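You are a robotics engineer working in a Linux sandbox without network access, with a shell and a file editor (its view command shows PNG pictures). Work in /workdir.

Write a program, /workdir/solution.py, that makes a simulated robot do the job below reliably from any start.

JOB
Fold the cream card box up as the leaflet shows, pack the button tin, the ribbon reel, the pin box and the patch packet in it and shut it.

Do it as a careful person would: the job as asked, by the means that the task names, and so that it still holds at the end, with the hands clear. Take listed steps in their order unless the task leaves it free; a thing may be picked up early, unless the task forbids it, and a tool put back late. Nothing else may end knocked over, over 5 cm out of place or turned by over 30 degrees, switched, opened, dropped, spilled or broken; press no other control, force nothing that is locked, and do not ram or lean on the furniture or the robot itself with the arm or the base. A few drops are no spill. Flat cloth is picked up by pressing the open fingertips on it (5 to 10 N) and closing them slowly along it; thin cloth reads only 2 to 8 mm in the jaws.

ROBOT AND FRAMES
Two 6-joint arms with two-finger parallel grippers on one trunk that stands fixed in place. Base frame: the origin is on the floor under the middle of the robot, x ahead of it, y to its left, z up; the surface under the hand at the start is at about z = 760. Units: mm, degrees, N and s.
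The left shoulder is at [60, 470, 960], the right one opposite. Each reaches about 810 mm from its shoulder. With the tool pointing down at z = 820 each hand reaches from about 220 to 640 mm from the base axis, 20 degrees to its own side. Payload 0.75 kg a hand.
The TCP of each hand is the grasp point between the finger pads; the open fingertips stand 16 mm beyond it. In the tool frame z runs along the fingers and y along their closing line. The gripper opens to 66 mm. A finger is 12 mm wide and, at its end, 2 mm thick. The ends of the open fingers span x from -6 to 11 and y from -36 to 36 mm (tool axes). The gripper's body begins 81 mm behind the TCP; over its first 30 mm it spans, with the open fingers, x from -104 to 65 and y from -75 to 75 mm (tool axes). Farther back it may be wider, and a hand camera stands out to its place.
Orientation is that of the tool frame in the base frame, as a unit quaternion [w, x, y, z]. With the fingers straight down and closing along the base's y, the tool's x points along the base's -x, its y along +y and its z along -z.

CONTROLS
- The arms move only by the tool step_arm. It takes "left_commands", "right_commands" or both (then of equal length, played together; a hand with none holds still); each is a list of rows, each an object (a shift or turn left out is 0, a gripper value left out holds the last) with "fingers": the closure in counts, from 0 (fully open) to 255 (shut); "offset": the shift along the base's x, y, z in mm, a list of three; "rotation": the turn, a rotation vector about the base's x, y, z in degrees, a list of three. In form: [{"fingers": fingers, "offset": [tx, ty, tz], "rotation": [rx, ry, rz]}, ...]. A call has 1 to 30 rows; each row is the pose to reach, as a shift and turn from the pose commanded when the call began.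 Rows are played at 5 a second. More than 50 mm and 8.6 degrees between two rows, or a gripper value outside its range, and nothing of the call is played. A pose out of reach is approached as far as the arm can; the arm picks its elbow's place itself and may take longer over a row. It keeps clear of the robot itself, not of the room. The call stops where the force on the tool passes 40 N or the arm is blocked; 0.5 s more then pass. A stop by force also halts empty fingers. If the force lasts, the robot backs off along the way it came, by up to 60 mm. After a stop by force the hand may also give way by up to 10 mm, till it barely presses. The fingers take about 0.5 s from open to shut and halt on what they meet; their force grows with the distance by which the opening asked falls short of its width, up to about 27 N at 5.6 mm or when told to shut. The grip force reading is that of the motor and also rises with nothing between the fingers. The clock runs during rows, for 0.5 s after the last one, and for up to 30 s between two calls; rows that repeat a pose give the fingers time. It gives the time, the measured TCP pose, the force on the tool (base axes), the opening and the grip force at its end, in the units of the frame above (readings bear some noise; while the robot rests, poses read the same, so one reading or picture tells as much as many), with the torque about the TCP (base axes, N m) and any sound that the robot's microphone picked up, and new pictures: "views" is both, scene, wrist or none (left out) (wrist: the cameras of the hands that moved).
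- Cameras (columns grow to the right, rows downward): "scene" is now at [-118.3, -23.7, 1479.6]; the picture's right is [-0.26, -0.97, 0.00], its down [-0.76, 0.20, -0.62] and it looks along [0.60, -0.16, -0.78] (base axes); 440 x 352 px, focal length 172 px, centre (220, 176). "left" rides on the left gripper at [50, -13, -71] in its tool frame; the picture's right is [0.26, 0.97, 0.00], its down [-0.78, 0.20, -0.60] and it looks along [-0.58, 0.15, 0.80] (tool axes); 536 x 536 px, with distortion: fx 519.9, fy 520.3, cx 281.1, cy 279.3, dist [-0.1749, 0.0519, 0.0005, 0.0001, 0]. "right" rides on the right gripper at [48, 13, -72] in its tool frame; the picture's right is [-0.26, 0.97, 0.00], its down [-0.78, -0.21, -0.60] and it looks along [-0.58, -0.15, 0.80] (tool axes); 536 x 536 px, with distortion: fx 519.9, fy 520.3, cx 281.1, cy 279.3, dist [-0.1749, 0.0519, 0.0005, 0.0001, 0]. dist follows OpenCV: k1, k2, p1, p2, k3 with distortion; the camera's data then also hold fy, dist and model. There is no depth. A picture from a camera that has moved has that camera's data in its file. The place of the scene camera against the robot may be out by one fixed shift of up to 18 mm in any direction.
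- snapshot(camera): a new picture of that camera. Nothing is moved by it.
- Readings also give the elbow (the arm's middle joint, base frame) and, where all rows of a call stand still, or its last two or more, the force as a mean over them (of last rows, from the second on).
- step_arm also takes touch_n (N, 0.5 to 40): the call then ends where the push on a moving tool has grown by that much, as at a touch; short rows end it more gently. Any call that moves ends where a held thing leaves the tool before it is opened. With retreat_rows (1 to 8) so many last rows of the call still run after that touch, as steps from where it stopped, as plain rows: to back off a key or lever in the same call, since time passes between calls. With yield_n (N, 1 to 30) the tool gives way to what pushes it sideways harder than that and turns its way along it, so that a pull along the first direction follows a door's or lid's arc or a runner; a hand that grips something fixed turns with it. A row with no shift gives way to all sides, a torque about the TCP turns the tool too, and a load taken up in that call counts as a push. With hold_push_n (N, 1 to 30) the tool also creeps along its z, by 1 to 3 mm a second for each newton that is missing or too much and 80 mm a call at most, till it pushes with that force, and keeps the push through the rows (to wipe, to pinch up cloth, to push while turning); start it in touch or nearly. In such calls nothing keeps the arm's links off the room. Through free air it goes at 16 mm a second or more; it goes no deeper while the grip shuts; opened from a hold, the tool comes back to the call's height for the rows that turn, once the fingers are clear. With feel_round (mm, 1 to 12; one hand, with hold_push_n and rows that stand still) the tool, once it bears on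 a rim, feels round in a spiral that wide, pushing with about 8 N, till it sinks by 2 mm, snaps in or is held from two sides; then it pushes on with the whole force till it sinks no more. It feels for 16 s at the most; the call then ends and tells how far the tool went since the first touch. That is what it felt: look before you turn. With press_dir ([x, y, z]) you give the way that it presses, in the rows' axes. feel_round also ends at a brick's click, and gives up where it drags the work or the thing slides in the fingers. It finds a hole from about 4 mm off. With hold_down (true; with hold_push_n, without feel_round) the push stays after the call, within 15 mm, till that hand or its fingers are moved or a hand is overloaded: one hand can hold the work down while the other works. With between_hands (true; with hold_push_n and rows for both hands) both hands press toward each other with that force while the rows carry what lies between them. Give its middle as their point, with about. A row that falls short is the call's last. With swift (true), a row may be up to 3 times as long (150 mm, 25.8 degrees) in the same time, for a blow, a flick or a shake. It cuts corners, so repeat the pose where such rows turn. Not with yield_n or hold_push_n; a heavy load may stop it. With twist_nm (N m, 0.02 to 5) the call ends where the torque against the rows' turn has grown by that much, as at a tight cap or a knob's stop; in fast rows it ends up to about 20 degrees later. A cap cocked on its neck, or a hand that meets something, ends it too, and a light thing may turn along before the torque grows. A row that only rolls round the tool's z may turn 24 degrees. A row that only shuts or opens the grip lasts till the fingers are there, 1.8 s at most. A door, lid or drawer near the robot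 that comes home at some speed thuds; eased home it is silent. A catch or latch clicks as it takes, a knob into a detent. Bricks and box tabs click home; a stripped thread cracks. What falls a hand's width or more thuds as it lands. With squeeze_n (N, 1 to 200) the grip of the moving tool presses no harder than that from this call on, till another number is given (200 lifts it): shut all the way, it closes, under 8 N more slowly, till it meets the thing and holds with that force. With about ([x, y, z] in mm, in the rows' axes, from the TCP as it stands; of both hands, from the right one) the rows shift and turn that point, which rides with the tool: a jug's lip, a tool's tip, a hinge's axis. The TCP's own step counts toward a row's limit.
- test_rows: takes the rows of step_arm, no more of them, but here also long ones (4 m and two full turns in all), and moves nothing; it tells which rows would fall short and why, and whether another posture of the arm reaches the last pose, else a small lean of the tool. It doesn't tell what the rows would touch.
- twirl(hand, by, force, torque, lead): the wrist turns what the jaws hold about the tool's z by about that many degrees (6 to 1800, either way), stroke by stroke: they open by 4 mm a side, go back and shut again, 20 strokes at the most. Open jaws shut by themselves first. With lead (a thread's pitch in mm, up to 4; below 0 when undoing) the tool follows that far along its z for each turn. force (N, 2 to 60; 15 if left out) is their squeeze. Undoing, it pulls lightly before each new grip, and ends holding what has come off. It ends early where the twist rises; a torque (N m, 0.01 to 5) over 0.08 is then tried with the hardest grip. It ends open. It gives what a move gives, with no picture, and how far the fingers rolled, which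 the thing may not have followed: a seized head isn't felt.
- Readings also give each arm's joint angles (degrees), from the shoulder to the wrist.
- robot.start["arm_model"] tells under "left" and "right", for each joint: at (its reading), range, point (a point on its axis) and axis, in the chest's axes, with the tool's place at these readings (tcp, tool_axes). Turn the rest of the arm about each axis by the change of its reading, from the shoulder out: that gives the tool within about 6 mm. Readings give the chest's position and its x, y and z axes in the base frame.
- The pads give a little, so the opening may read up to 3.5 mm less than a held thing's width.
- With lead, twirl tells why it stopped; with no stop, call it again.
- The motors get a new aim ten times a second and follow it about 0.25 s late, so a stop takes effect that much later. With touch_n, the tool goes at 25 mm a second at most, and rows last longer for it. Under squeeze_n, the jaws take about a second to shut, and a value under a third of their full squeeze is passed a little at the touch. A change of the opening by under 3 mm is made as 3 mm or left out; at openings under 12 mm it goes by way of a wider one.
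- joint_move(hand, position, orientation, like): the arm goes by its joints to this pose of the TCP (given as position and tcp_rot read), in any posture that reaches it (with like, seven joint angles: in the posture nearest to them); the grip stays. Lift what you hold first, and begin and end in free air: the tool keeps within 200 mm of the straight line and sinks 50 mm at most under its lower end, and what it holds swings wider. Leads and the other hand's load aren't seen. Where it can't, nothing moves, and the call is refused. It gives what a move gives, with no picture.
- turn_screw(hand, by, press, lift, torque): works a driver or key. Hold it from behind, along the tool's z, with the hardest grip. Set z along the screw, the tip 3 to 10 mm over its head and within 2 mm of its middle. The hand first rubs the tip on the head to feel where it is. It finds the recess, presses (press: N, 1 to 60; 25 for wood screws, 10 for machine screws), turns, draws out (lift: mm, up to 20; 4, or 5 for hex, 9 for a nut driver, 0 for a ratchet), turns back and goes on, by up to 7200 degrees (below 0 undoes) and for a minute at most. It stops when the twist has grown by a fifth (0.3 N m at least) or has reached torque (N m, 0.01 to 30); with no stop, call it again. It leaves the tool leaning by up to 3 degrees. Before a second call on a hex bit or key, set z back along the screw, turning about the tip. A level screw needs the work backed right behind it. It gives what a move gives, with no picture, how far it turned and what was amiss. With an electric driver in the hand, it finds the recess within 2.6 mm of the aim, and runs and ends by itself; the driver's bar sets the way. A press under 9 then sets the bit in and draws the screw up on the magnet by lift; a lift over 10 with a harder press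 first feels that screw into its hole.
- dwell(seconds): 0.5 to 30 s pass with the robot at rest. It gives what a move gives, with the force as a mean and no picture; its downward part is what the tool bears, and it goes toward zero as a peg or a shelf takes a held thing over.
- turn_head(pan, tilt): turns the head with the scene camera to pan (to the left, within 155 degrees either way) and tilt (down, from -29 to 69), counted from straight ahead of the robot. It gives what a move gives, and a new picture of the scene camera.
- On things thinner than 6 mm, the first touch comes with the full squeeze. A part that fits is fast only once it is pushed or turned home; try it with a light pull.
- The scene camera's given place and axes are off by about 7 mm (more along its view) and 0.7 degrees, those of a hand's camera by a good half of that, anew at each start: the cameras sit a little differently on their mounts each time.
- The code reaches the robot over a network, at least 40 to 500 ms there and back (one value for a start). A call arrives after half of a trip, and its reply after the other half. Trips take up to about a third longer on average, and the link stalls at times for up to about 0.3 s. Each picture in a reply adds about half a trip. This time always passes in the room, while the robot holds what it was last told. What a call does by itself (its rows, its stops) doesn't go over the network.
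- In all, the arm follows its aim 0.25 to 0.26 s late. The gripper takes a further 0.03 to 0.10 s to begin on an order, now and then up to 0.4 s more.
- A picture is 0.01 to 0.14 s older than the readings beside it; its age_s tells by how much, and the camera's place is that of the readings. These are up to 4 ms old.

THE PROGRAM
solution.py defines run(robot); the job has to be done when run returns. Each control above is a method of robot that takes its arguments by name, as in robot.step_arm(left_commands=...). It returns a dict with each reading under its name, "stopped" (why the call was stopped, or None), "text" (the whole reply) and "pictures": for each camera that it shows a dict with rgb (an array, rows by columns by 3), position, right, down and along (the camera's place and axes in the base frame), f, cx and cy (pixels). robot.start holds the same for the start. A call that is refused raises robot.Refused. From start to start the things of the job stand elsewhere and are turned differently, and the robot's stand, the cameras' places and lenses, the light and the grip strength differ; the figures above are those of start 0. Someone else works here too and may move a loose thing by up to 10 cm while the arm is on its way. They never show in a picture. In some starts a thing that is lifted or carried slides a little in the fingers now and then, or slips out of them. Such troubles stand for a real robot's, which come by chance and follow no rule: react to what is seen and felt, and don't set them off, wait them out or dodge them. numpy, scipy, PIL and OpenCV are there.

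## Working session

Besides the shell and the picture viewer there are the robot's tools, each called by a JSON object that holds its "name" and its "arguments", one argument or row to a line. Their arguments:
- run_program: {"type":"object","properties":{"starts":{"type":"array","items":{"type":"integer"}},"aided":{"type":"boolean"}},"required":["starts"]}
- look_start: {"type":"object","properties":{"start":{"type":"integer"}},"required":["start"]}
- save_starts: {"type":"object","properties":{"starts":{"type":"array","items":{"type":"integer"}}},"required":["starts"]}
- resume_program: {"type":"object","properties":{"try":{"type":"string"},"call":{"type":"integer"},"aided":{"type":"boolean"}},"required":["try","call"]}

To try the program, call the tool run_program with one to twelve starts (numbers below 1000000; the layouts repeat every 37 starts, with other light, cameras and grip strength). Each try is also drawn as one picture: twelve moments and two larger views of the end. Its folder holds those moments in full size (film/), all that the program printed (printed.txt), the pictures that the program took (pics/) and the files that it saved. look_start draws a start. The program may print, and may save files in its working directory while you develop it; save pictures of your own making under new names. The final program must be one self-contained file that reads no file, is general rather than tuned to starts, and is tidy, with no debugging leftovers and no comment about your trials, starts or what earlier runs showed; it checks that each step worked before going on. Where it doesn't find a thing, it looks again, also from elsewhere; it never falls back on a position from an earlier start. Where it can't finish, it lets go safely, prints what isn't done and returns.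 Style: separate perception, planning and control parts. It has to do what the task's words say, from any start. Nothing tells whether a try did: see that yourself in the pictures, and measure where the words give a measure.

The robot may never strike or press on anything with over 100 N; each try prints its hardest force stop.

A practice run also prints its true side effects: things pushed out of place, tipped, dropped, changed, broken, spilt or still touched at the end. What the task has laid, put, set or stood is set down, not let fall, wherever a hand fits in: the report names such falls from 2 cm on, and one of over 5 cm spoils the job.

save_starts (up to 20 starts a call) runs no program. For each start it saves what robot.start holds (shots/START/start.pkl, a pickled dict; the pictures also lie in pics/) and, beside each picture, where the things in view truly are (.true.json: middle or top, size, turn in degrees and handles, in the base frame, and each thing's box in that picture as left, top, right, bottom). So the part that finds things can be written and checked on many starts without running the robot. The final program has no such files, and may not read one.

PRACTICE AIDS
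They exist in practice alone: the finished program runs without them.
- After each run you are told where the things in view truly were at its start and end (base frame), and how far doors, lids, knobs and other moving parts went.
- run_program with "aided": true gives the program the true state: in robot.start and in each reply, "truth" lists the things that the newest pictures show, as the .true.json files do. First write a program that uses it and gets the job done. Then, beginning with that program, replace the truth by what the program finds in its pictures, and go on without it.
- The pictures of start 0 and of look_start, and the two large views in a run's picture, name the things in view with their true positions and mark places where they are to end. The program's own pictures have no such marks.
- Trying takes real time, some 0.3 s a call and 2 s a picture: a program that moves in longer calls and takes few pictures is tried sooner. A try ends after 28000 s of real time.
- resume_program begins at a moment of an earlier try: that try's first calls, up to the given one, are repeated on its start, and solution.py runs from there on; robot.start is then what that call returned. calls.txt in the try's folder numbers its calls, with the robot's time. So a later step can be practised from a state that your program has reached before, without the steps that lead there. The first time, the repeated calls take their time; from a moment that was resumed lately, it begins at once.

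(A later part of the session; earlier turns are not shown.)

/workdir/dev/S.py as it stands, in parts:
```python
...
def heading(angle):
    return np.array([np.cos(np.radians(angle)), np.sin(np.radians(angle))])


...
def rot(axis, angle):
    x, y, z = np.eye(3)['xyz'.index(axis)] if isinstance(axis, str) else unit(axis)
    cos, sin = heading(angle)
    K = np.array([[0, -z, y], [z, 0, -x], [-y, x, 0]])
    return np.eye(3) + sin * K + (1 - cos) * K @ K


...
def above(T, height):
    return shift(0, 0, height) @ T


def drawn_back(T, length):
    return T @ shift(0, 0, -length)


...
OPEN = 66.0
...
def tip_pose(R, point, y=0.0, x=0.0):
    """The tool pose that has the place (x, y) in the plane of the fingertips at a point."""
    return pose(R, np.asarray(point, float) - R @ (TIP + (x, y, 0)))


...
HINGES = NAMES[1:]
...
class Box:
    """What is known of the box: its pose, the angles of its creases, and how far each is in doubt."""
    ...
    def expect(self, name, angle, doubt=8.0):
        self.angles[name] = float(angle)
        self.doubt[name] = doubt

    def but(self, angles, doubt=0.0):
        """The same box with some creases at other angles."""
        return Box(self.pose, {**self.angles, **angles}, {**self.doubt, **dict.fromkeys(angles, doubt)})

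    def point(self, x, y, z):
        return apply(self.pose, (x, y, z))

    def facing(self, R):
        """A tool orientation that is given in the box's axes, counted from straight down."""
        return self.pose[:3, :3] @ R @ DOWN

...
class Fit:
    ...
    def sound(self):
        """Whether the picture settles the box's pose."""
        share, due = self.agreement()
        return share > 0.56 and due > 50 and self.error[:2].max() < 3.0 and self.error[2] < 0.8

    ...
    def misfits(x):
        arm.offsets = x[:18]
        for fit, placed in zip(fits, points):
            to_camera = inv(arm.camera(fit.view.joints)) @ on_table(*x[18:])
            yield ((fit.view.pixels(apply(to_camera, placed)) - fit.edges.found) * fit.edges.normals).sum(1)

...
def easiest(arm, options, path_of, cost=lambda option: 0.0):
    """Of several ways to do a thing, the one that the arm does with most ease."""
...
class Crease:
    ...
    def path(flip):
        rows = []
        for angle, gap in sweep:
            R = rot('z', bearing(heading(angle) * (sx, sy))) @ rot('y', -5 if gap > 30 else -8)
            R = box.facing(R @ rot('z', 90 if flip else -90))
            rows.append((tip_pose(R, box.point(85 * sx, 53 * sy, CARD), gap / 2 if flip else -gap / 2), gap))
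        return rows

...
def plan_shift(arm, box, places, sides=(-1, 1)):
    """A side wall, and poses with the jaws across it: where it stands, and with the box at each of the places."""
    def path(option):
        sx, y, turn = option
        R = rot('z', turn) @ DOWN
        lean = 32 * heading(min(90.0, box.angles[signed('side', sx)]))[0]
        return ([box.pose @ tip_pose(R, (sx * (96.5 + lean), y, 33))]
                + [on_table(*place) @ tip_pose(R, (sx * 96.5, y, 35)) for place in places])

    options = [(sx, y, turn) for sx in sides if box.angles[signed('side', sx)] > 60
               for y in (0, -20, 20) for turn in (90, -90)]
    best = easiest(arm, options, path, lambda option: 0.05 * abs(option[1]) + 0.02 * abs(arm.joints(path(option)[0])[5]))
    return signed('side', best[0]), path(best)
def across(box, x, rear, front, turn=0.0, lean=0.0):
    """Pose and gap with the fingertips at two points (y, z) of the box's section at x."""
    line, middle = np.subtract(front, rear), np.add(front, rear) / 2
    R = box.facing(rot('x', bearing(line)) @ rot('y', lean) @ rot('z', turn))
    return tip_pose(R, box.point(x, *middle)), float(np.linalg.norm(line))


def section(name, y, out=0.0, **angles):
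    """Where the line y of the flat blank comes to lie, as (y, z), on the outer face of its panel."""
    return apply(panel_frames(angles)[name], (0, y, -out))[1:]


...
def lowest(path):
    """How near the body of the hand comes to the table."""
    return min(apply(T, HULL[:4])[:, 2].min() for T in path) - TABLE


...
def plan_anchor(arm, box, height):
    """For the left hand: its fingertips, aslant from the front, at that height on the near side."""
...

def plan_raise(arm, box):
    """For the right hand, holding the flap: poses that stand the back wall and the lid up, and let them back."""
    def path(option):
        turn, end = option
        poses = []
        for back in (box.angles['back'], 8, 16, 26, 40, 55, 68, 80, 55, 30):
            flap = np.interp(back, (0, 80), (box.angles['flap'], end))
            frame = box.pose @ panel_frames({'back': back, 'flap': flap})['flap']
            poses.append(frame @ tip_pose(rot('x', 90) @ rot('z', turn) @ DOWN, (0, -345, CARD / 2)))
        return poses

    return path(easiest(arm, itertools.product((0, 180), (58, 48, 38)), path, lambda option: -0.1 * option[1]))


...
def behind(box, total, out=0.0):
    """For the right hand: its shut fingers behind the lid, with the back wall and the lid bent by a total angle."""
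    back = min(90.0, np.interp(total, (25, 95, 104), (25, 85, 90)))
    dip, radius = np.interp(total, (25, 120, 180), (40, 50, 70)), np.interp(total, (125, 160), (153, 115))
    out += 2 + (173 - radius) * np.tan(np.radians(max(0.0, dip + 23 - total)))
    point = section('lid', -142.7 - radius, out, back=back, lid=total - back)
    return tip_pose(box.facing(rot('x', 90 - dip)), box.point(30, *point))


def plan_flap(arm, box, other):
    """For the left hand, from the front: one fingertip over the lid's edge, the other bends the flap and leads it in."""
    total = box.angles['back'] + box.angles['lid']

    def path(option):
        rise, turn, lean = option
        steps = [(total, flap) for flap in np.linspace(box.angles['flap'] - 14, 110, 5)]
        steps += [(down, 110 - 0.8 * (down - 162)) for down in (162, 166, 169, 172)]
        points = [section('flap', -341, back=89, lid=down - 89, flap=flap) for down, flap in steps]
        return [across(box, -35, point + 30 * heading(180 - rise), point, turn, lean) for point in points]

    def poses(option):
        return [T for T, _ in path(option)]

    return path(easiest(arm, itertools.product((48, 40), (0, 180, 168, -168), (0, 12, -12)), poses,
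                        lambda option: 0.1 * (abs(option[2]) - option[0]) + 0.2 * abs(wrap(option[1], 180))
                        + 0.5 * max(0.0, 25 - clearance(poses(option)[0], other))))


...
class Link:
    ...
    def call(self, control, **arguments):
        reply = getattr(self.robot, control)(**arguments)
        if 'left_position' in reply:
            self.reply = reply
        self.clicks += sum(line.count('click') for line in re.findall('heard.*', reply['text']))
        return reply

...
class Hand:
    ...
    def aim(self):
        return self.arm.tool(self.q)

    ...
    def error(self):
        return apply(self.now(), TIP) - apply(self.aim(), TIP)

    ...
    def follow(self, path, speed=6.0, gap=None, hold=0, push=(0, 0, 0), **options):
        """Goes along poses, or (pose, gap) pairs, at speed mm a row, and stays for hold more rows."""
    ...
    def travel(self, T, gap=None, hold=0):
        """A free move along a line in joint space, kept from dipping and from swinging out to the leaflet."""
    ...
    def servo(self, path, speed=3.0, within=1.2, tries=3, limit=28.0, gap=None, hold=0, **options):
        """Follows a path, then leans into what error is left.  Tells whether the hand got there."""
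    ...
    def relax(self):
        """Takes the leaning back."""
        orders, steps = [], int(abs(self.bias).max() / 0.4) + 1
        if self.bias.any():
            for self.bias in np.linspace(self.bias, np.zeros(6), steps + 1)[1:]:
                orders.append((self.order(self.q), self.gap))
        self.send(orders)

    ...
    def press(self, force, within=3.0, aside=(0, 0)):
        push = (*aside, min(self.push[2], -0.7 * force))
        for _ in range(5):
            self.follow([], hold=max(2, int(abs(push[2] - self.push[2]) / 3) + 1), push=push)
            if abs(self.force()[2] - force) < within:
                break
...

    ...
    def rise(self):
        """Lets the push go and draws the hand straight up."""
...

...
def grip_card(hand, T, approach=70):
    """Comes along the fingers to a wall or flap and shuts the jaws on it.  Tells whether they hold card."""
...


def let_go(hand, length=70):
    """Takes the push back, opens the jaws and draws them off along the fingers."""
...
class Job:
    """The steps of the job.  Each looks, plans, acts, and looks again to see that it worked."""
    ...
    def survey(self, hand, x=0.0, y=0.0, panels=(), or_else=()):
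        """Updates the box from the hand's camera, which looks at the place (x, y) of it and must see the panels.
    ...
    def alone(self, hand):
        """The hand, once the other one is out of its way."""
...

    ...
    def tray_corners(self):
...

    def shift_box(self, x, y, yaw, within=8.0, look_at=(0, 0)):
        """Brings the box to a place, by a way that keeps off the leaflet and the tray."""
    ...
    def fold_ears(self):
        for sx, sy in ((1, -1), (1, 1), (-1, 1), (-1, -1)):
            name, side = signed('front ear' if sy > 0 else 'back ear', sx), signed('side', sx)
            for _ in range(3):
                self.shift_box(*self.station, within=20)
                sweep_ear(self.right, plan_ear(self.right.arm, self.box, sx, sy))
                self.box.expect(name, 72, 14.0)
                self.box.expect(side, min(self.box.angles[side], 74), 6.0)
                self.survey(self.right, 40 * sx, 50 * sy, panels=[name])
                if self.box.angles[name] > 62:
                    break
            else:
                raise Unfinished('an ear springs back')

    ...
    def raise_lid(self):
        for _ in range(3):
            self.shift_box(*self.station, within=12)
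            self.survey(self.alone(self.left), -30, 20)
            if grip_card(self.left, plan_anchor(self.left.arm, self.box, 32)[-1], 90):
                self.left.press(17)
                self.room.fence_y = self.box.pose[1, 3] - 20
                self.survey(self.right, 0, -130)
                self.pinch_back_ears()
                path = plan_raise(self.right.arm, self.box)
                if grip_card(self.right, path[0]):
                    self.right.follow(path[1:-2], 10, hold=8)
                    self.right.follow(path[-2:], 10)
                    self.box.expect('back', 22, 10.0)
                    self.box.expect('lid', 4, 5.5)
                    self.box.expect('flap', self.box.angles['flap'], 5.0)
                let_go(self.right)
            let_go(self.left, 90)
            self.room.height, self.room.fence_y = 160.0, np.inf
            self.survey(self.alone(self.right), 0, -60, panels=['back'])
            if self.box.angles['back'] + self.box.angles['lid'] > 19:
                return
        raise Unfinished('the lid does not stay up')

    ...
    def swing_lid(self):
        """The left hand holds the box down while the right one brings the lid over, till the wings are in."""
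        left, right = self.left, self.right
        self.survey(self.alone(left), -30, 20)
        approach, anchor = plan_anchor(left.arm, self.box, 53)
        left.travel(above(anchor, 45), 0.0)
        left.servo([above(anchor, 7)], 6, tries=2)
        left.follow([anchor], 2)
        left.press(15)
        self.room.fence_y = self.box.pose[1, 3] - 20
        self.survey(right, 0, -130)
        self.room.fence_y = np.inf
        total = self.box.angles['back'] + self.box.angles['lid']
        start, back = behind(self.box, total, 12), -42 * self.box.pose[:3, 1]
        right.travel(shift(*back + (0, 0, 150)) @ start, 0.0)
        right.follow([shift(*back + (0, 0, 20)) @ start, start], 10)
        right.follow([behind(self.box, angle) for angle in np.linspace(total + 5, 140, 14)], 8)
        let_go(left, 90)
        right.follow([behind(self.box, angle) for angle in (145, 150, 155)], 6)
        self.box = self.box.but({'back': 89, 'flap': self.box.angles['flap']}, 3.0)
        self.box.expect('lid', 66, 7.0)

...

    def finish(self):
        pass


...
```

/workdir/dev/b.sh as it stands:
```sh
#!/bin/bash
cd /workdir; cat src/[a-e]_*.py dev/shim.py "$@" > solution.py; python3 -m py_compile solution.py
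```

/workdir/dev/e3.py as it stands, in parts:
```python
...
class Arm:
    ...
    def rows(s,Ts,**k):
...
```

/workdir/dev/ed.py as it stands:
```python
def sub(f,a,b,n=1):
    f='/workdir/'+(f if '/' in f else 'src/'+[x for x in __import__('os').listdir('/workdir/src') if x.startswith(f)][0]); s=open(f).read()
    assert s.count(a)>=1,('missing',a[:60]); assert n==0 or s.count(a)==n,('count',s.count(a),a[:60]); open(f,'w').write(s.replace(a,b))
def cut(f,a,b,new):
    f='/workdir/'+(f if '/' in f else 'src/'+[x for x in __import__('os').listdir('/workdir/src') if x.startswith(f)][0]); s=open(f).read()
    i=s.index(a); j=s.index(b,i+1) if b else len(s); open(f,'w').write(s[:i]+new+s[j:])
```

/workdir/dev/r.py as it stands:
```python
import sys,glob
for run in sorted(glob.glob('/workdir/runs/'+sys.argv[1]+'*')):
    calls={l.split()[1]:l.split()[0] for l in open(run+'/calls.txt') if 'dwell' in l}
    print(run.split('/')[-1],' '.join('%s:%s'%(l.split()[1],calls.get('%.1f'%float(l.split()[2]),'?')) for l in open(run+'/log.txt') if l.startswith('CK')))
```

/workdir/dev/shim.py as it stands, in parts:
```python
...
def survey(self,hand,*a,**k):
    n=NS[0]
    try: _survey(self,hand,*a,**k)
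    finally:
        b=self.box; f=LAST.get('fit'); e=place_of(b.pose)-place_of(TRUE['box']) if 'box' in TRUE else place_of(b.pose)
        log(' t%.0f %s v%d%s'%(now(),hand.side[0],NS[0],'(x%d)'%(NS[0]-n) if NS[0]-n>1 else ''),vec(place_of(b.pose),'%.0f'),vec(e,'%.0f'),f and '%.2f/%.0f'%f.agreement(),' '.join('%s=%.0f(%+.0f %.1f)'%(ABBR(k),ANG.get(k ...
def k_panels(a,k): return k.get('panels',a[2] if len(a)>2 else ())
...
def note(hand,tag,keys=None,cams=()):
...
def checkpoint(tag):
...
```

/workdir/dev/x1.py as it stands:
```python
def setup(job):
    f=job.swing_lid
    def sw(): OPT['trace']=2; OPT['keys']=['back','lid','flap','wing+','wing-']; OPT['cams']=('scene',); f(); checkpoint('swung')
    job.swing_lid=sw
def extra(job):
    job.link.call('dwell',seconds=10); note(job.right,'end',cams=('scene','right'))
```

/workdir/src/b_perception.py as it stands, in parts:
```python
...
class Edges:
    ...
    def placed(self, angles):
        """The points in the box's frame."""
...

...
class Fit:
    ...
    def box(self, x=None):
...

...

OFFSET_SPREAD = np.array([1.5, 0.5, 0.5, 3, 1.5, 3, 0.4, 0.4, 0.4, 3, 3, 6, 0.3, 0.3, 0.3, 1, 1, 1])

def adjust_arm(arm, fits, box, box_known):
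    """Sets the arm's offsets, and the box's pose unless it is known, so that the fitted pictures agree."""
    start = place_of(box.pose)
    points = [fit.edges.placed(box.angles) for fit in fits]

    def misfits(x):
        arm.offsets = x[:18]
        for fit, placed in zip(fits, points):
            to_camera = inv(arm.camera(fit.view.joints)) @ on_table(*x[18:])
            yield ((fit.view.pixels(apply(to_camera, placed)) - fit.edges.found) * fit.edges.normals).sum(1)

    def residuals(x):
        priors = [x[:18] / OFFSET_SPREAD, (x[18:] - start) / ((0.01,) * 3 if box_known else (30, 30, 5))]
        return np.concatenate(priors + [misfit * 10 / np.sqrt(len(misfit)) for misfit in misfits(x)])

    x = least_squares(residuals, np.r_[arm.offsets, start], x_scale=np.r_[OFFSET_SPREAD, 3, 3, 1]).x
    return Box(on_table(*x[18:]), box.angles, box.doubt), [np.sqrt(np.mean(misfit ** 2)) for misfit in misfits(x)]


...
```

```bash
cd /workdir/dev && cat > p1.py <<'EOF'
from ed import *
cut('c',"    def path(option):\n        tilt, turn = option","def plan_raise",'''    def path(option):
        tilt, turn, y = option
        T = tip_pose(box.facing(rot('x', -tilt) @ rot('z', turn)), box.point(-96.8, y, height + 0.5 * (y - 36)))
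        return [drawn_back(T, 90), T]

    return path(easiest(arm, itertools.product((40, 46, 52), (90, -90), (36, 46)), path,
                        lambda option: 0.5 * (option[0] + option[2]) + max(0.0, 25 - lowest(path(option)))))


''')
sub('c',"box.point(-96.8, y, height + 0.5 * (y - 36))","box.point(-96.8, y, height)")
sub('e',"""        for _ in range(3):
            self.shift_box(*self.station, within=12)
            self.survey(self.alone(self.left), -30, 20)
            if grip_card(self.left, plan_anchor(self.left.arm, self.box, 32)[-1], 90):""","""        self.station = (self.station_x, min(-215.0, self.tray_corners()[:, 1].min() - 110), -4.0)
        for _ in range(3):
            self.shift_box(*self.station)
            self.survey(self.alone(self.left), -30, 30)
            if grip_card(self.left, plan_anchor(self.left.arm, self.box, 35)[-1], 90):""")
sub('e',"self.survey(self.alone(left), -30, 20)","self.survey(self.alone(left), -30, 30)")
sub('e',"""        self.shift_box(*self.station, within=12)
        self.swing_lid()""","""        self.shift_box(*self.station, within=10)
        self.swing_lid()""")
sub('b',"""        priors = [x[:18] / OFFSET_SPREAD, (x[18:] - start) / ((0.01,) * 3 if box_known else (30, 30, 5))]
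        return np.concatenate(priors + [misfit""","""        return np.concatenate([(x - np.r_[np.zeros(18), start]) / spread] + [misfit""")
sub('b',"""    points = [fit.edges.placed(box.angles) for fit in fits]
""","""    points = [fit.edges.placed(box.angles) for fit in fits]
    # Where the other arm has told the box's pose, this arm's foot takes up that arm's error.
    spread = np.r_[OFFSET_SPREAD, (12, 12, 1, 0.01, 0.01, 0.01) if box_known else (1, 1, 1, 30, 30, 5)]
""")
sub('b',"0.3, 0.3, 0.3, 1, 1, 1])","0.3, 0.3, 0.3])")
sub('b',"x_scale=np.r_[OFFSET_SPREAD, 3, 3, 1]","x_scale=np.r_[OFFSET_SPREAD, 1, 1, 1, 3, 3, 1]")
EOF
python3 p1.py; cd ..; dev/b.sh dev/x1.py; grep -n "return np.concatenate" -A1 src/b_perception.py
```

```text
329:        return np.concatenate([(x - np.r_[np.zeros(18), start]) / spread] + [misfit * 10 / np.sqrt(len(misfit)) for misfit in misfits(x)])
330-
```

{"name": "resume_program", "arguments": {
  "try": "076_start9",
  "call": 729,
  "aided": true
}}

```text
start 9: the program ran to its end; ended at 1474 s after 59 calls; force stops 0; side effects: none; picture: runs/079_start9/film.png
truly, at the start (base frame, mm): cream card box middle [495.0, -400.0, 761.0], turned 180.0 degrees; button tin middle [394.0, -34.0, 774.0], turned 101.0 degrees; cream card box inside top [495.0, -402.0, 763.0], turned 180.0 degrees; ribbon reel middle [462.0, 67.0, 774.0], turned 101.0 degrees; pin box middle [378.0, 50.0, 773.0], turned 101.0 degrees; patch packet middle [479.0, -18.0, 774.0], turned 101.0 degrees; wooden tray middle [428.0, 16.0, 766.0], turned 101.0 degrees; cream card box right side middle [373.0, -400.0, 761.0], turned to 0.0 degrees (shut 90.0, open 0.0); cream card box inner wall middle [495.0, -226.0, 761.0], turned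 to 0.0 degrees (shut 90.0, open 0.0); cream card box right back ear middle [373.0, -517.0, 761.0], turned to 0.0 degrees (shut 90.0, open 0.0); cream card box right front ear middle [373.0, -283.0, 761.0], turned to -0.0 degrees (shut 90.0, open 0.0); cream card box wall top middle [495.0, -254.0, 761.0], turned to 0.0 degrees (shut 90.0, open 0.0); cream card box back wall middle [495.0, -518.0, 761.0], turned to -0.0 degrees (shut 90.0, open 0.0); blue shorts middle [419.0, 291.0, 791.0], its own corners (two of the hem, then the upper outer ends) [[370.0, 307.0, 761.0], [412.0, 191.0, 761.0], [453.0, 240.0, 761.0], [450.0, 285.0, 761.0]], the middle of its top edge [512.0, 321.0, 765.0], 26% lying open; cream card box front wall middle [495.0, -283.0, 761.0], turned to -0.0 degrees (shut 90.0, open 0.0); cream card box right lid wing middle [383.0, -633.0, 761.0], turned to 0.0 degrees (shut 90.0, open 0.0)
truly, at the end (base frame, mm): cream card box middle [415.0, -222.0, 761.0], turned 175.0 degrees; button tin middle [394.0, -34.0, 774.0], turned 101.0 degrees; cream card box inside top [415.0, -224.0, 763.0], turned 175.0 degrees; ribbon reel middle [462.0, 67.0, 774.0], turned 101.0 degrees; pin box middle [378.0, 50.0, 773.0], turned 101.0 degrees; patch packet middle [479.0, -18.0, 774.0], turned 101.0 degrees; cream card box right lid wing middle [308.0, -425.0, 839.0], turned to 94.3 degrees (shut 90.0, open 0.0); cream card box lid middle [397.0, -438.0, 819.0], turned to -0.8 degrees (shut 90.0, open 0.0); cream card box right back ear middle [340.0, -305.0, 787.0], turned to 88.4 degrees (shut 90.0, open 0.0); cream card box lid flap middle [390.0, -521.0, 875.0], turned to 51.9 degrees (shut 90.0, open 0.0); cream card box back wall middle [406.0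, -337.0, 772.0], turned to 25.2 degrees (shut 90.0, open 0.0); cream card box left lid wing middle [488.0, -441.0, 839.0], turned to 95.5 degrees (shut 90.0, open 0.0); cream card box right side middle [319.0, -214.0, 787.0], turned to 89.5 degrees (shut 90.0, open 0.0); cream card box left back ear middle [476.0, -315.0, 787.0], turned to 91.1 degrees (shut 90.0, open 0.0); blue shorts middle [419.0, 291.0, 791.0], its own corners (two of the hem, then the upper outer ends) [[370.0, 307.0, 761.0], [412.0, 191.0, 761.0], [453.0, 240.0, 761.0], [450.0, 285.0, 761.0]], the middle of its top edge [512.0, 321.0, 765.0], 26% lying open; cream card box left side middle [512.0, -230.0, 787.0], turned to 89.7 degrees (shut 90.0, open 0.0)
truly, parts that move: cream card box right side turns from 90 (shut) to 0 (open) degrees: 0 at the start, 0 to 89.6 on the way, 89.5 at the end; cream card box inner wall turns from 90 (shut) to 0 (open) degrees: 0 at the start, 0 to 91.8 on the way, 91.8 at the end; cream card box right back ear turns from 90 (shut) to 0 (open) degrees: 0 at the start, 0 to 165.6 on the way, 88.4 at the end; cream card box right front ear turns from 90 (shut) to 0 (open) degrees: -0 at the start, -0 to 89.6 on the way, 89.6 at the end; cream card box wall top turns from 90 (shut) to 0 (open) degrees: 0 at the start, 0 to 87.6 on the way, 87.4 at the end; cream card box back wall turns from 90 (shut) to 0 (open) degrees: -0 at the start, -0.1 to 25.5 on the way, 25.2 at the end; cream card box front wall turns from 90 (shut) to 0 (open) degrees: -0 at the start, -0 to 89.4 on the way, 89.4 at the end; cream card box right lid wing turns from 90 (shut) to 0 (open) degrees: 0 at the start, 0 to 94.5 on the way, 94.3 at the end
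FAIL Can't get local object 'setup.<locals>.sw'
```

```bash
cd /workdir && cut -c1-170 runs/079_start9/log.txt | sed 's/ top=88([^)]*)//'
```

```text
RESUME /workdir/runs/076_start9/ck_crease_lid.pkl
 t1338 r v67 [410 -217 -5] [-3 9 0] 0.62/281 
 t1349 l v68 [410 -218 -5] [-3 8 0] 0.61/444 
 t1374 r v69 [408 -217 -5] [-5 7 0] 0.65/368 
 t1400 r v71(x2) [409 -216 -5] [-2 8 1] 0.74/398 be+=91(-1 0.7)
 t1421 r v72 [411 -213 -4] [-3 8 0] 0.62/446 be-=88(-0 0.8)
 t1469 r v73 [412 -213 -4] [-3 9 1] 0.70/342 back=25(-4 0.8) lid=-1(+4 0.7)
FAIL AttributeError("Can't get local object 'setup.<locals>.sw'") [('checkpoint', 2120)]
END 1473.5 w-=94 flap=52 lid=-1 be-=88 w+=96 back=25 be+=91 s-=90 top=87 fe+=90 inner=92 front=89 s+=90 fe-=90
```

```bash
cd /workdir && cat > dev/x1.py <<'EOF'
def setup(job):
    f=Job.swing_lid
    def sw(self): OPT['trace']=2; OPT['keys']=['back','lid','flap','wing+','wing-']; OPT['cams']=('scene',); f(self); checkpoint('swung')
    Job.swing_lid=sw
def extra(job):
    job.link.call('dwell',seconds=10); note(job.right,'end',cams=('scene','right'))
EOF
cat dev/ev.py; cd dev; python3 ev.py 079_start9 67 68 69 72
```

```text
import sys; sys.path.insert(0,'/workdir/dev')
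from lib import *
from multiprocessing import Pool
ABBR=lambda k:k.replace('front ear','fe').replace('back ear','be').replace('side','s').replace('wing','w')
def one(a):
    run,n,show=a
    v,b,d=load(run,n)
    if not show and not any(b.doubt.values()): return None
    T,A=d['true']; t=time.time(); A=dict(A)
    fit=find_box(v,b); r=fit.box()
    A['inner']=A.get('inner',0)+A.get('top',0)-r.angles['top']; A['top']=r.angles['top']
    bad=[k for k in HINGES if abs(r.angles[k]-A.get(k,0))>6 and fit.agreement(k)[1]>6]
    s=' '.join(map(str,(run,n,place_of(r.pose)-place_of(T),'%.2f/%.0f'%fit.agreement(),' '.join('%s=%.0f(%+.0f p%.0f %.2f/%.0f)'%(ABBR(k),A.get(k,0),r.angles[k]-A.get(k,0),b.angles[k],*fit.agreement(k)) for k in bad),'%.1fs'%(time.time()-t))))
    return s,bool(bad) or not fit.sound(),draw(v,r,fit.camera()) if show else None
if __name__=='__main__':
    ns=[int(x) for x in sys.argv[2:]]; jobs=[]
    for run in sys.argv[1].split(','):
        jobs+=[(run,int(f[-7:-4]),bool(ns)) for f in sorted(glob.glob('/workdir/runs/%s/v*.pkl'%run)) if not ns or int(f[-7:-4]) in ns]
    res=[r for r in Pool(2).map(one,jobs) if r]
    for s,bad,_ in res:
        if bad or ns: print(s)
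    print(sum(b for _,b,_ in res),'of',len(res))
    if ns: montage([r[2] for r in res],min(3,len(res)))
079_start9 67 [-3.2  8.8  0.3] 0.62/281  3.8s
079_start9 68 [-2.6  7.6  0.2] 0.61/444  3.7s
079_start9 69 [-4.7  6.7  0.3] 0.65/368  3.1s
079_start9 72 [-3.1  7.7  0.3] 0.62/446  3.7s
0 of 4
```

View /workdir/v/a.png

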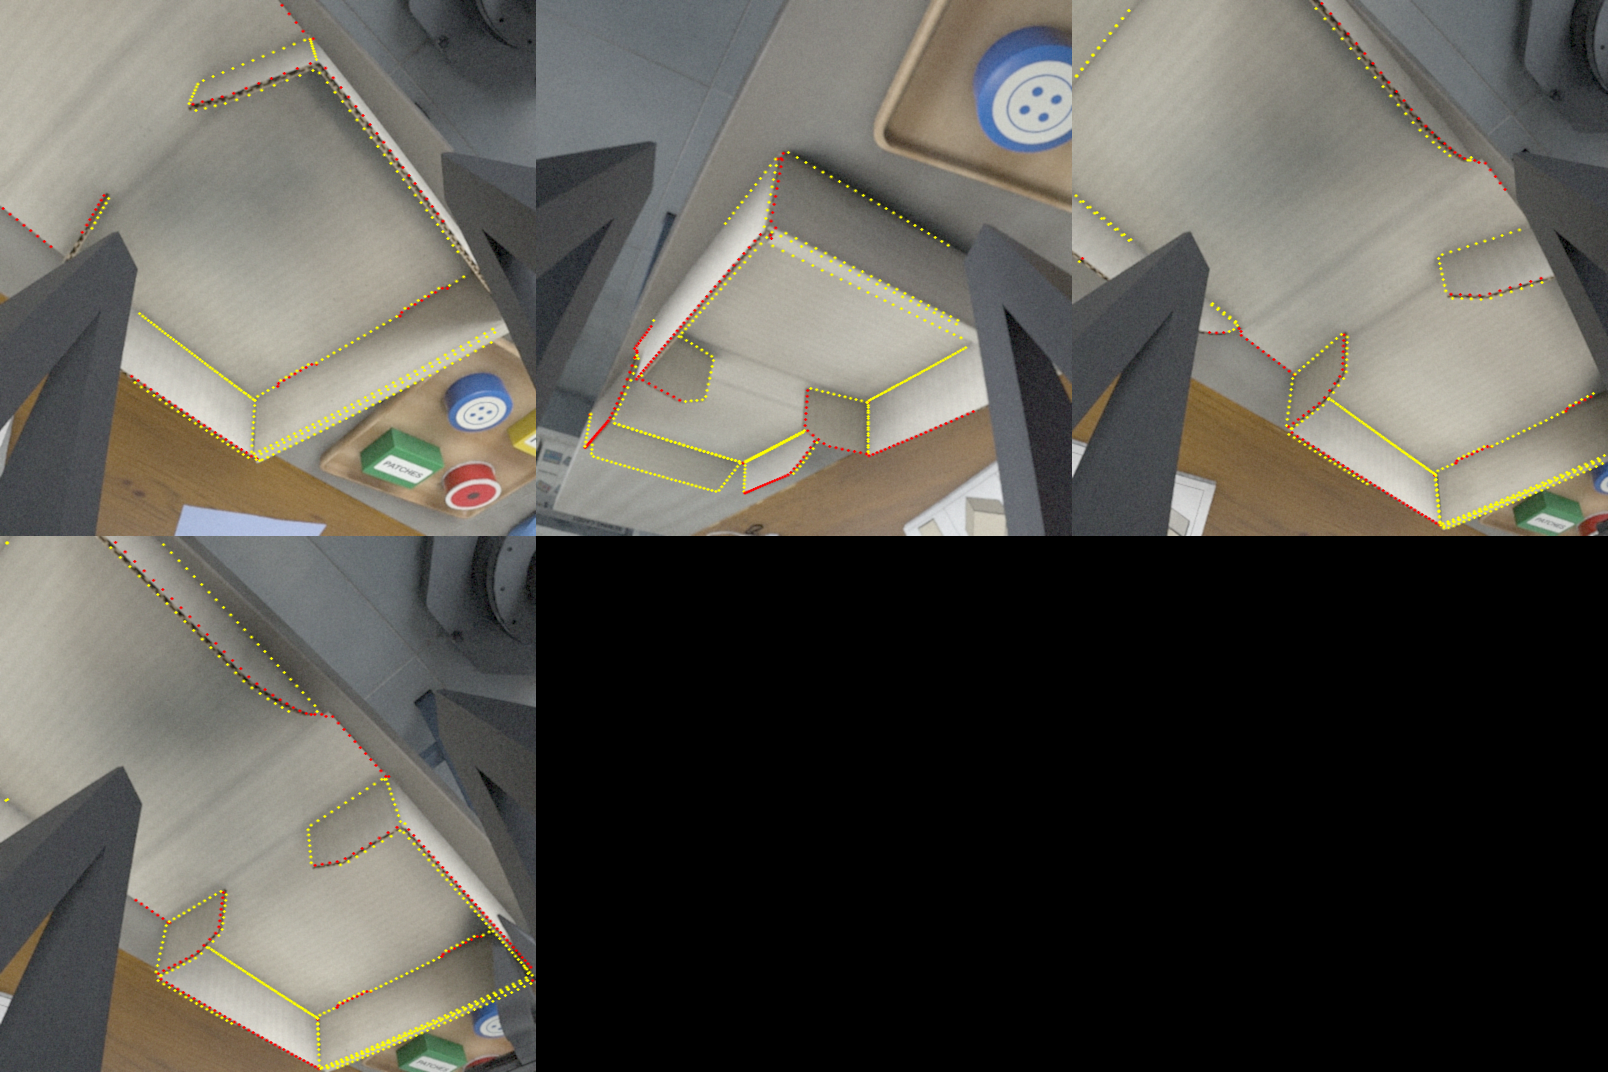

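```bash
cd /workdir/dev && cat > p1.py <<'EOF'
from ed import *
sub('b',"""        return share > 0.56 and due > 50 and""","""        least = 0.46 if due > 150 and self.prior.angles['front'] > 78 else 0.56  # a folded box has many faint edges
        return share > least and due > 50 and""")
sub('b',"""        return np.concatenate([(x - np.r_[np.zeros(18), start]) / spread] + [misfit * 10 / np.sqrt(len(misfit)) for misfit in misfits(x)])""",
"""        priors = (x - np.r_[np.zeros(18), start]) / spread
        return np.concatenate([priors] + [misfit * 10 / np.sqrt(len(misfit)) for misfit in misfits(x)])""")
sub('dev/shim.py',"for k in HINGES if abs(b.angles[k]-ANG.get(k,0))>3.5 or","for k in HINGES if (abs(b.angles[k]-ANG.get(k,0))>4.5 and b.doubt.get(k,1)>0) or")
EOF
python3 p1.py; cd ..; dev/b.sh dev/x1.py
```

```text
(no output)
```

{"name": "resume_program", "arguments": {
  "try": "076_start9",
  "call": 729,
  "aided": true
}}

```text
start 9: the program crashed; ended at 1323 s after 0 calls; force stops 0; side effects: none; picture: runs/080_start9/film.png
truly, at the start (base frame, mm): cream card box middle [495.0, -400.0, 761.0], turned 180.0 degrees; button tin middle [394.0, -34.0, 774.0], turned 101.0 degrees; cream card box inside top [495.0, -402.0, 763.0], turned 180.0 degrees; ribbon reel middle [462.0, 67.0, 774.0], turned 101.0 degrees; pin box middle [378.0, 50.0, 773.0], turned 101.0 degrees; patch packet middle [479.0, -18.0, 774.0], turned 101.0 degrees; wooden tray middle [428.0, 16.0, 766.0], turned 101.0 degrees; cream card box right side middle [373.0, -400.0, 761.0], turned to 0.0 degrees (shut 90.0, open 0.0); cream card box inner wall middle [495.0, -226.0, 761.0], turned to 0.0 degrees (shut 90.0, open 0.0); cream card box right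 back ear middle [373.0, -517.0, 761.0], turned to 0.0 degrees (shut 90.0, open 0.0); cream card box right front ear middle [373.0, -283.0, 761.0], turned to -0.0 degrees (shut 90.0, open 0.0); cream card box wall top middle [495.0, -254.0, 761.0], turned to 0.0 degrees (shut 90.0, open 0.0); cream card box back wall middle [495.0, -518.0, 761.0], turned to -0.0 degrees (shut 90.0, open 0.0); blue shorts middle [419.0, 291.0, 791.0], its own corners (two of the hem, then the upper outer ends) [[370.0, 307.0, 761.0], [412.0, 191.0, 761.0], [453.0, 240.0, 761.0], [450.0, 285.0, 761.0]], the middle of its top edge [512.0, 321.0, 765.0], 26% lying open; cream card box front wall middle [495.0, -283.0, 761.0], turned to -0.0 degrees (shut 90.0, open 0.0); cream card box right lid wing middle [383.0, -633.0, 761.0], turned to 0.0 degrees (shut 90.0, open 0.0)
truly, at the end (base frame, mm): cream card box middle [422.0, -246.0, 762.0], turned -180.0 degrees; button tin middle [394.0, -34.0, 774.0], turned 101.0 degrees; cream card box inside top [423.0, -247.0, 763.0], turned -180.0 degrees; ribbon reel middle [462.0, 67.0, 774.0], turned 101.0 degrees; pin box middle [378.0, 50.0, 773.0], turned 101.0 degrees; patch packet middle [479.0, -18.0, 774.0], turned 101.0 degrees; cream card box right lid wing middle [333.0, -478.0, 781.0], turned to 94.5 degrees (shut 90.0, open 0.0); cream card box lid flap middle [423.0, -574.0, 778.0], turned to 53.1 degrees (shut 90.0, open 0.0); cream card box lid middle [423.0, -475.0, 761.0], turned to 0.0 degrees (shut 90.0, open 0.0); blue shorts middle [419.0, 291.0, 791.0], its own corners (two of the hem, then the upper outer ends) [[370.0, 307.0, 761.0], [412.0, 191.0, 761.0], [453.0, 240.0, 761.0], [450.0, 285.0, 761.0]], the middle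 of its top edge [512.0, 321.0, 765.0], 26% lying open; cream card box right back ear middle [353.0, -343.0, 787.0], turned to 70.6 degrees (shut 90.0, open 0.0); cream card box left lid wing middle [513.0, -478.0, 781.0], turned to 95.5 degrees (shut 90.0, open 0.0); cream card box back wall middle [423.0, -363.0, 762.0], turned to -0.0 degrees (shut 90.0, open 0.0); cream card box left back ear middle [492.0, -339.0, 787.0], turned to 79.3 degrees (shut 90.0, open 0.0); cream card box right side middle [326.0, -246.0, 787.0], turned to 89.2 degrees (shut 90.0, open 0.0); red t-shirt middle [636.0, 300.0, 792.0], its own corners (two of the hem, then the upper outer ends) [[557.0, 296.0, 761.0], [629.0, 304.0, 761.0], [685.0, 202.0, 761.0], [581.0, 377.0, 761.0]], the middle of its top edge [720.0, 278.0, 765.0], 20% lying open
truly, parts that move: cream card box right side turns from 90 (shut) to 0 (open) degrees: 0 at the start, 0 to 89.2 on the way, 89.2 at the end; cream card box inner wall turns from 90 (shut) to 0 (open) degrees: 0 at the start, 0 to 0 on the way, 0 at the end; cream card box right back ear turns from 90 (shut) to 0 (open) degrees: 0 at the start, 0 to 70.6 on the way, 70.6 at the end; cream card box right front ear turns from 90 (shut) to 0 (open) degrees: -0 at the start, -0 to -0 on the way, -0 at the end; cream card box wall top turns from 90 (shut) to 0 (open) degrees: 0 at the start, 0 to 0 on the way, 0 at the end; cream card box back wall turns from 90 (shut) to 0 (open) degrees: -0 at the start, -0 to -0 on the way, -0 at the end; cream card box front wall turns from 90 (shut) to 0 (open) degrees: -0 at the start, -0 to -0 on the way, -0 at the end; cream card box right lid wing turns from 90 (shut) to 0 (open) degrees: 0 at the start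, 0 to 94.5 on the way, 94.5 at the end
Traceback (most recent call last):
  File "solution.py", line 2128, in run
    d=pickle.load(open(f,'rb'))
EOFError: Ran out of input
```

```bash
cd /workdir && tail -n +8 runs/080_start9/log.txt | cut -c1-170 
```

```text
(no output)
```

```bash
cd /workdir && rm runs/079_start9/ck_raise_lid.pkl
```

```text
(no output)
```

{"name": "resume_program", "arguments": {
  "try": "076_start9",
  "call": 729,
  "aided": true
}}

```text
start 9: the program ran to its end; ended at 1872 s after 296 calls; force stops 0; side effects: kit flap is still touched; picture: runs/081_start9/film.png
truly, at the start (base frame, mm): cream card box middle [495.0, -400.0, 761.0], turned 180.0 degrees; button tin middle [394.0, -34.0, 774.0], turned 101.0 degrees; cream card box inside top [495.0, -402.0, 763.0], turned 180.0 degrees; ribbon reel middle [462.0, 67.0, 774.0], turned 101.0 degrees; pin box middle [378.0, 50.0, 773.0], turned 101.0 degrees; patch packet middle [479.0, -18.0, 774.0], turned 101.0 degrees; wooden tray middle [428.0, 16.0, 766.0], turned 101.0 degrees; cream card box right side middle [373.0, -400.0, 761.0], turned to 0.0 degrees (shut 90.0, open 0.0); cream card box inner wall middle [495.0, -226.0, 761.0], turned to 0.0 degrees (shut 90.0, open 0.0); cream card box right back ear middle [373.0, -517.0, 761.0], turned to 0.0 degrees (shut 90.0, open 0.0); cream card box right front ear middle [373.0, -283.0, 761.0], turned to -0.0 degrees (shut 90.0, open 0.0); cream card box wall top middle [495.0, -254.0, 761.0], turned to 0.0 degrees (shut 90.0, open 0.0); cream card box back wall middle [495.0, -518.0, 761.0], turned to -0.0 degrees (shut 90.0, open 0.0); blue shorts middle [419.0, 291.0, 791.0], its own corners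 (two of the hem, then the upper outer ends) [[370.0, 307.0, 761.0], [412.0, 191.0, 761.0], [453.0, 240.0, 761.0], [450.0, 285.0, 761.0]], the middle of its top edge [512.0, 321.0, 765.0], 26% lying open; cream card box front wall middle [495.0, -283.0, 761.0], turned to -0.0 degrees (shut 90.0, open 0.0); cream card box right lid wing middle [383.0, -633.0, 761.0], turned to 0.0 degrees (shut 90.0, open 0.0)
truly, at the end (base frame, mm): cream card box middle [420.0, -243.0, 761.0], turned 175.0 degrees; button tin middle [381.0, -278.0, 773.0], turned -180.0 degrees; cream card box inside top [420.0, -245.0, 763.0], turned 175.0 degrees; ribbon reel middle [449.0, -209.0, 773.0], turned 67.0 degrees; pin box middle [449.0, -282.0, 772.0], turned -95.0 degrees; patch packet middle [384.0, -208.0, 773.0], turned 174.0 degrees; cream card box lid flap middle [425.0, -188.0, 927.0], turned to 23.4 degrees (shut 90.0, open 0.0); cream card box wall top middle [428.0, -155.0, 813.0], turned to 87.3 degrees (shut 90.0, open 0.0); cream card box lid middle [417.0, -275.0, 867.0], turned to 59.4 degrees (shut 90.0, open 0.0); cream card box left lid wing middle [508.0, -268.0, 854.0], turned to 95.3 degrees (shut 90.0, open 0.0); cream card box right front ear middle [361.0, -149.0, 787.0], turned to 89.6 degrees (shut 90.0, open 0.0); cream card box front wall middle [428.0, -151.0, 787.0], turned to 89.4 degrees (shut 90.0, open 0.0); cream card box inner wall middle [428.0, -159.0, 788.0], turned to 91.8 degrees (shut 90.0, open 0.0); cream card box right lid wing middle [328.0, -252.0, 853.0], turned to 94.2 degrees (shut 90.0, open 0.0); wooden tray middle [428.0, 16.0, 766.0], turned 101.0 degrees; cream card box left side middle [516.0, -252.0, 787.0], turned to 89.5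 degrees (shut 90.0, open 0.0)
truly, parts that move: cream card box right side turns from 90 (shut) to 0 (open) degrees: 0 at the start, 0 to 89.9 on the way, 89.9 at the end; cream card box inner wall turns from 90 (shut) to 0 (open) degrees: 0 at the start, 0 to 91.8 on the way, 91.8 at the end; cream card box right back ear turns from 90 (shut) to 0 (open) degrees: 0 at the start, 0 to 167.5 on the way, 91.7 at the end; cream card box right front ear turns from 90 (shut) to 0 (open) degrees: -0 at the start, -0 to 89.6 on the way, 89.6 at the end; cream card box wall top turns from 90 (shut) to 0 (open) degrees: 0 at the start, 0 to 87.6 on the way, 87.3 at the end; cream card box back wall turns from 90 (shut) to 0 (open) degrees: -0 at the start, -0.2 to 25.7 on the way, 23.6 at the end; cream card box front wall turns from 90 (shut) to 0 (open) degrees: -0 at the start, -0 to 89.5 on the way, 89.4 at the end; cream card box right lid wing turns from 90 (shut) to 0 (open) degrees: 0 at the start, 0 to 94.5 on the way, 94.2 at the end
```

```bash
cd /workdir && tail -n +8 runs/081_start9/log.txt | cut -c1-170 
```

```text
CK raise_lid 1478.2 w-=94 flap=51 lid=-1 be-=92 w+=96 back=24 be+=91 s-=90 top=88 fe+=90 inner=92 front=89 s+=90 fe-=90
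 t1481 things v74 box[369 57 103][-9 7] tin[386 -26 8][-8 8]
 t1486 things v75 packet[471 -9 102][-8 9] tin[388 -27 -9][-6 7]
  take button tin r 0 c0 True g47.0/12
  put [373 -255 85] True g57.1
 t1523 things v76 tin[373 -255 0][-3 8]
 t1525 r v77 [409 -216 -4] [-6 11 1] 0.69/344 
 t1531 things v78 reel[455 75 -2][-7 8] box[369 56 101][-9 6]
 t1537 things v79 box[368 58 103][-10 8]
  take pin box r 0 c6 True g34.7/13
  put [441 -259 266] True g44.6
 t1580 things v80 box[440 -260 85][-4 7] tin[371 -257 -16][-5 6]
 t1582 r v81 [408 -219 -4] [-7 8 1] 0.79/271 
 t1584 things v82 reel[452 77 -2][-10 10] packet[473 -8 104][-6 10]
 t1588 things v83 packet[471 -10 102][-8 8]
  take patch packet r 180 c6 True g40.6/12
  put [376 -188 -184] True g50.7
 t1626 things v84 box[440 -259 86][-4 8] packet[375 -189 -3][-5 7]
 t1628 r v85 [406 -212 -4] [-9 15 1] 0.53/395 
 t1639 things v86 reel[460 72 -0][-2 5]
 t1647 things v87 reel[455 79 -0][-7 12]
  take ribbon reel l 90 c3 False g65.9/0
 t1670 things v88 
 t1678 things v89 reel[397 19 1][-4 3]
 t1688 things v90 reel[399 26 -1][-2 10]
  take ribbon reel r 30 c3 True g49.0/12
  put [443 -187 -34] True g57.9
 t1724 things v91 reel[440 -189 1][-4 7]
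 t1726 r v92 [409 -217 -4] [-6 9 1] 0.65/366 
 t1732 r v93 [409 -217 -4] [-6 9 1] 0.64/366 s-=90(+5 0.6)
 t1732 things v94 reel[442 -188 0][-2 8] box[441 -258 86][-3 9] packet[376 -188 -5][-4 7] tin[374 -256 0][-3 7]
CK pack 1738.4 w-=94 flap=51 lid=-1 be-=92 w+=96 back=24 be+=91 s-=90 top=87 fe+=90 inner=92 front=89 s+=90 fe-=90
   p0 r [-29 -336 265] [-66 -281 265] F [3 -0 1] g65.9/0 [7 -8 -1] w-=94 flap=51 lid=-1 w+=96 back=24
   p0 l [-176 213 171] [-114 235 171] F [-1 3 -0] g65.9/0 [7 -8 -1] w-=94 flap=51 lid=-1 w+=96 back=24
 t1746 l v95 [414 -218 -5] [-1 8 0] 0.70/540 flap=51(+6 0.5)
   p0 l [-96 36 97] [-96 36 97] F [-1 2 1] g0.0/19 [2 -8 -0] w-=94 flap=51 lid=-1 w+=96 back=24
   s4 l [-98 37 57] [-98 37 57] F [-3 6 2] g0.0/19 [2 -8 -0] w-=94 flap=51 lid=-1 w+=96 back=24
   p0 l [-98 36 55] [-98 36 55] F [-2 3 3] g0.0/20 [2 -8 -0] w-=94 flap=51 lid=-1 w+=96 back=24
   p-10 l [-97 36 53] [-97 36 53] F [-0 0 14] g0.0/19 [2 -8 -0] w-=94 flap=51 lid=-1 w+=96 back=24
   p0 r [-55 -249 170] [-114 -221 170] F [3 1 -0] g65.9/0 [2 -8 -0] w-=94 flap=51 lid=-1 w+=96 back=24
 t1768 r v97 [412 -218 -4] [-3 8 1] 0.63/364 flap=51(+5 0.0)
   p0 r [30 -336 197] [30 -336 197] F [-2 2 -1] g0.0/10 [4 -8 -1] w-=94 flap=51 lid=-1 w+=96 back=24
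   p0 r [31 -295 48] [31 -295 48] F [1 -1 2] g0.0/10 [4 -8 -1] w-=94 flap=51 lid=-1 w+=96 back=24
   p0 r [31 11 146] [31 11 146] F [-5 -2 2] g0.0/10 [4 -8 -1] w-=94 flap=44 lid=47 w+=96 back=24
   p-2 l [-94 37 53] [-94 37 53] F [1 -1 3] g0.0/19 [4 -8 -1] w-=94 flap=43 lid=48 w+=96 back=24
   p0 l [-94 38 52] [-94 38 52] F [-2 3 4] g0.0/19 [4 -8 -1] w-=94 flap=43 lid=48 w+=96 back=24
   p0 l [-93 100 116] [-93 100 116] F [3 -6 -1] g0.0/19 [4 -4 -2] w-=94 flap=42 lid=47 w+=96 back=24
   p0 r [31 17 108] [31 17 108] F [-2 -1 2] g0.0/10 [4 -4 -2] w-=94 flap=42 lid=62 w+=96 back=24
CK swung 1802.6 w-=94 flap=42 lid=62 be-=92 w+=96 back=24 be+=91 s-=90 top=87 fe+=90 inner=92 front=89 s+=90 fe-=90
   p0 l [-208 189 172] [-154 226 173] F [2 -5 0] g65.8/0 [11 -5 -3] w-=94 flap=43 lid=62 w+=96 back=24
 t1809 l v98 [423 -217 -6] [1 7 1] 0.59/388 back=24(+61 0.5) lid=62(+5 0.4) flap=43(+21 0.7)
   p0 l [-50 137 170] [-50 116 193] F [-2 2 0] g30.4/0 [0 -7 -1] w-=94 flap=43 lid=62 w+=96 back=24
   s1 l [-35 84 126] [-35 64 148] F [-4 5 0] g30.4/0 [0 -7 -1] w-=94 flap=48 lid=62 w+=96 back=24
   s1 l [-34 82 120] [-34 62 143] F [-3 4 2] g30.4/0 [0 -7 -1] w-=94 flap=57 lid=64 w+=96 back=24
   s2 l [-34 78 114] [-33 57 137] F [1 1 1] g30.4/0 [0 -10 -1] w-=94 flap=59 lid=69 w+=96 back=24
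   s2 l [-36 71 112] [-36 50 134] F [-3 3 2] g30.6/0 [-1 -17 0] w-=94 flap=59 lid=71 w+=96 back=24
   s1 l [-35 66 108] [-35 45 131] F [-3 6 1] g30.4/0 [-0 -23 1] w-=94 flap=59 lid=72 w+=96 back=24
   s4 l [-36 74 77] [-36 54 100] F [-1 3 0] g30.4/0 [0 -25 1] w-=94 flap=59 lid=78 w+=95 back=24
   s4 l [-35 78 66] [-35 57 89] F [-2 2 1] g30.4/0 [0 -25 1] w-=94 flap=59 lid=80 w+=95 back=24
   s5 l [-33 80 56] [-33 60 79] F [2 -2 0] g30.4/0 [1 -25 1] w-=94 flap=58 lid=82 w+=95 back=24
   s2 l [-35 80 50] [-35 59 73] F [-3 5 3] g30.6/0 [0 -26 1] w-=94 flap=57 lid=85 w+=95 back=24
   p0 r [31 21 71] [31 21 71] F [-4 -2 1] g0.0/9 [0 -26 1] w-=94 flap=57 lid=85 w+=95 back=24
   p0 l [-47 129 99] [-47 109 122] F [4 -5 -2] g30.4/0 [0 -26 1] w-=94 flap=54 lid=84 w+=95 back=24
   p0 r [33 25 57] [33 25 57] F [-6 -5 11] g0.0/10 [1 -25 1] w-=94 flap=16 lid=88 w+=95 back=24
   p-10 r [33 25 56] [33 25 56] F [-2 -2 18] g0.0/10 [1 -25 1] w-=94 flap=3 lid=88 w+=95 back=24
   p-8 r [33 25 56] [33 25 56] F [-3 -2 16] g0.0/10 [1 -25 1] w-=94 flap=3 lid=88 w+=95 back=24
   p-8 r [33 25 56] [33 25 56] F [-3 -2 16] g0.0/10 [1 -25 1] w-=94 flap=3 lid=88 w+=95 back=24
   p0 r [30 23 59] [30 23 59] F [0 0 -2] g0.0/10 [0 -26 1] w-=94 flap=23 lid=88 w+=95 back=24
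   p0 r [30 24 160] [30 24 160] F [0 1 -2] g0.0/10 [0 -26 1] w-=94 flap=23 lid=60 w+=95 back=24
CK shut 1861.2 w-=94 flap=23 lid=60 be-=92 w+=95 back=24 be+=90 s-=90 top=87 fe+=90 inner=92 front=89 s+=90 fe-=90
   end r [31 23 164] [31 23 164] F [2 1 -1] g0.0/10 [0 -26 1] w-=94 flap=23 lid=59 w+=95 back=24
END 1871.8 w-=94 flap=23 lid=59 be-=92 w+=95 back=24 be+=90 s-=90 top=87 fe+=90 inner=92 front=89 s+=90 fe-=90
```

```bash
cd /workdir/dev && cat > p1.py <<'EOF'
from ed import *
sub('c',"""np.interp(total, (125, 160), (153, 115))""","np.interp(total, (130, 150), (153, 110))")
sub('c','''def plan_flap(''','''def brace(box, total, wide=False):
    """For the right hand: one fingertip on the lid, the other behind the back wall, or if wide still clear of it."""
    angles = {'back': 90, 'lid': total - 90}
    front = section('lid', -193, **angles)
    rear = front - OPEN * heading(172 - total) if wide else section('back', -130, **angles)
    return across(box, 20, rear, front)


def plan_flap(''')
sub('c',"np.linspace(box.angles['flap'] - 14, 110, 5)","(32, 60, 80, 96, 110)")
sub('c','''        return [across(box, -35, point + 30 * heading(180 - rise), point, turn, lean) for point in points]
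''','''        rows = [across(box, -35, point + 30 * heading(180 - rise), point, turn, lean) for point in points]
        return rows + [(tip_pose(rows[0][0][:3, :3], box.point(-20, 62, 56)), 0.0)]
''')
sub('c','''the other bends the flap and leads it in."""''','''the other bends the flap and leads it in.

    The last pose is for pressing the lid home.
    """''')
cut('e',"        right.follow([behind(self.box, angle) for angle in np.linspace(total + 5","    def finish",'''        right.follow([behind(self.box, angle) for angle in np.linspace(total + 5, 130, 13)], 8)
        let_go(left, 90)
        right.follow([behind(self.box, angle) for angle in (135, 140, 145, 150)], 6)
        right.follow([brace(self.box, 153, wide=True)], 6)
        right.servo([brace(self.box, 156)], 2, limit=15, squeeze_n=27)
        self.box = self.box.but({'back': 89.5})
        self.box.expect('lid', 65, 7.0)
        self.box.expect('flap', self.box.angles['flap'], 12.0)

    def shut(self):
        left, right = self.left, self.right
        self.shift_box(*self.station, within=10)
        self.swing_lid()
        held = Box(self.box.pose)
        self.survey(left, -20, 50)
        *path, (top, _) = plan_flap(left.arm, self.box, right.aim())
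        left.travel(drawn_back(path[0][0], 70), path[0][1])
        left.servo(path[:1], 8, within=1.5, tries=2)
        for step in path[1:]:
            left.servo([step], within=1.5, limit=15, tries=2)
        right.follow([brace(held, 175)], 2)
        right.press(12)
        left.relax()
        left.follow([drawn_back(left.aim(), 40)], 5)
        left.follow([(above(top, 45), 0.0)], 8)
        left.follow([top], 3)
        left.press(20)
        left.rise()
        let_go(right, 80)

''')
EOF
python3 p1.py; cd ..; cat > dev/x1.py <<'EOF'
def setup(job):
    f=Job.swing_lid
    def sw(self): OPT['trace']=2; OPT['keys']=['back','lid','flap','wing+','wing-']; OPT['cams']=('scene',); f(self)
    Job.swing_lid=sw
def extra(job):
    job.link.call('dwell',seconds=10); note(job.right,'end',cams=('scene','right'))
EOF
dev/b.sh dev/x1.py; python3 dev/r.py 081
```

```text
081_start9 raise_lid:791 pack:955 swung:978 shut:1022
```

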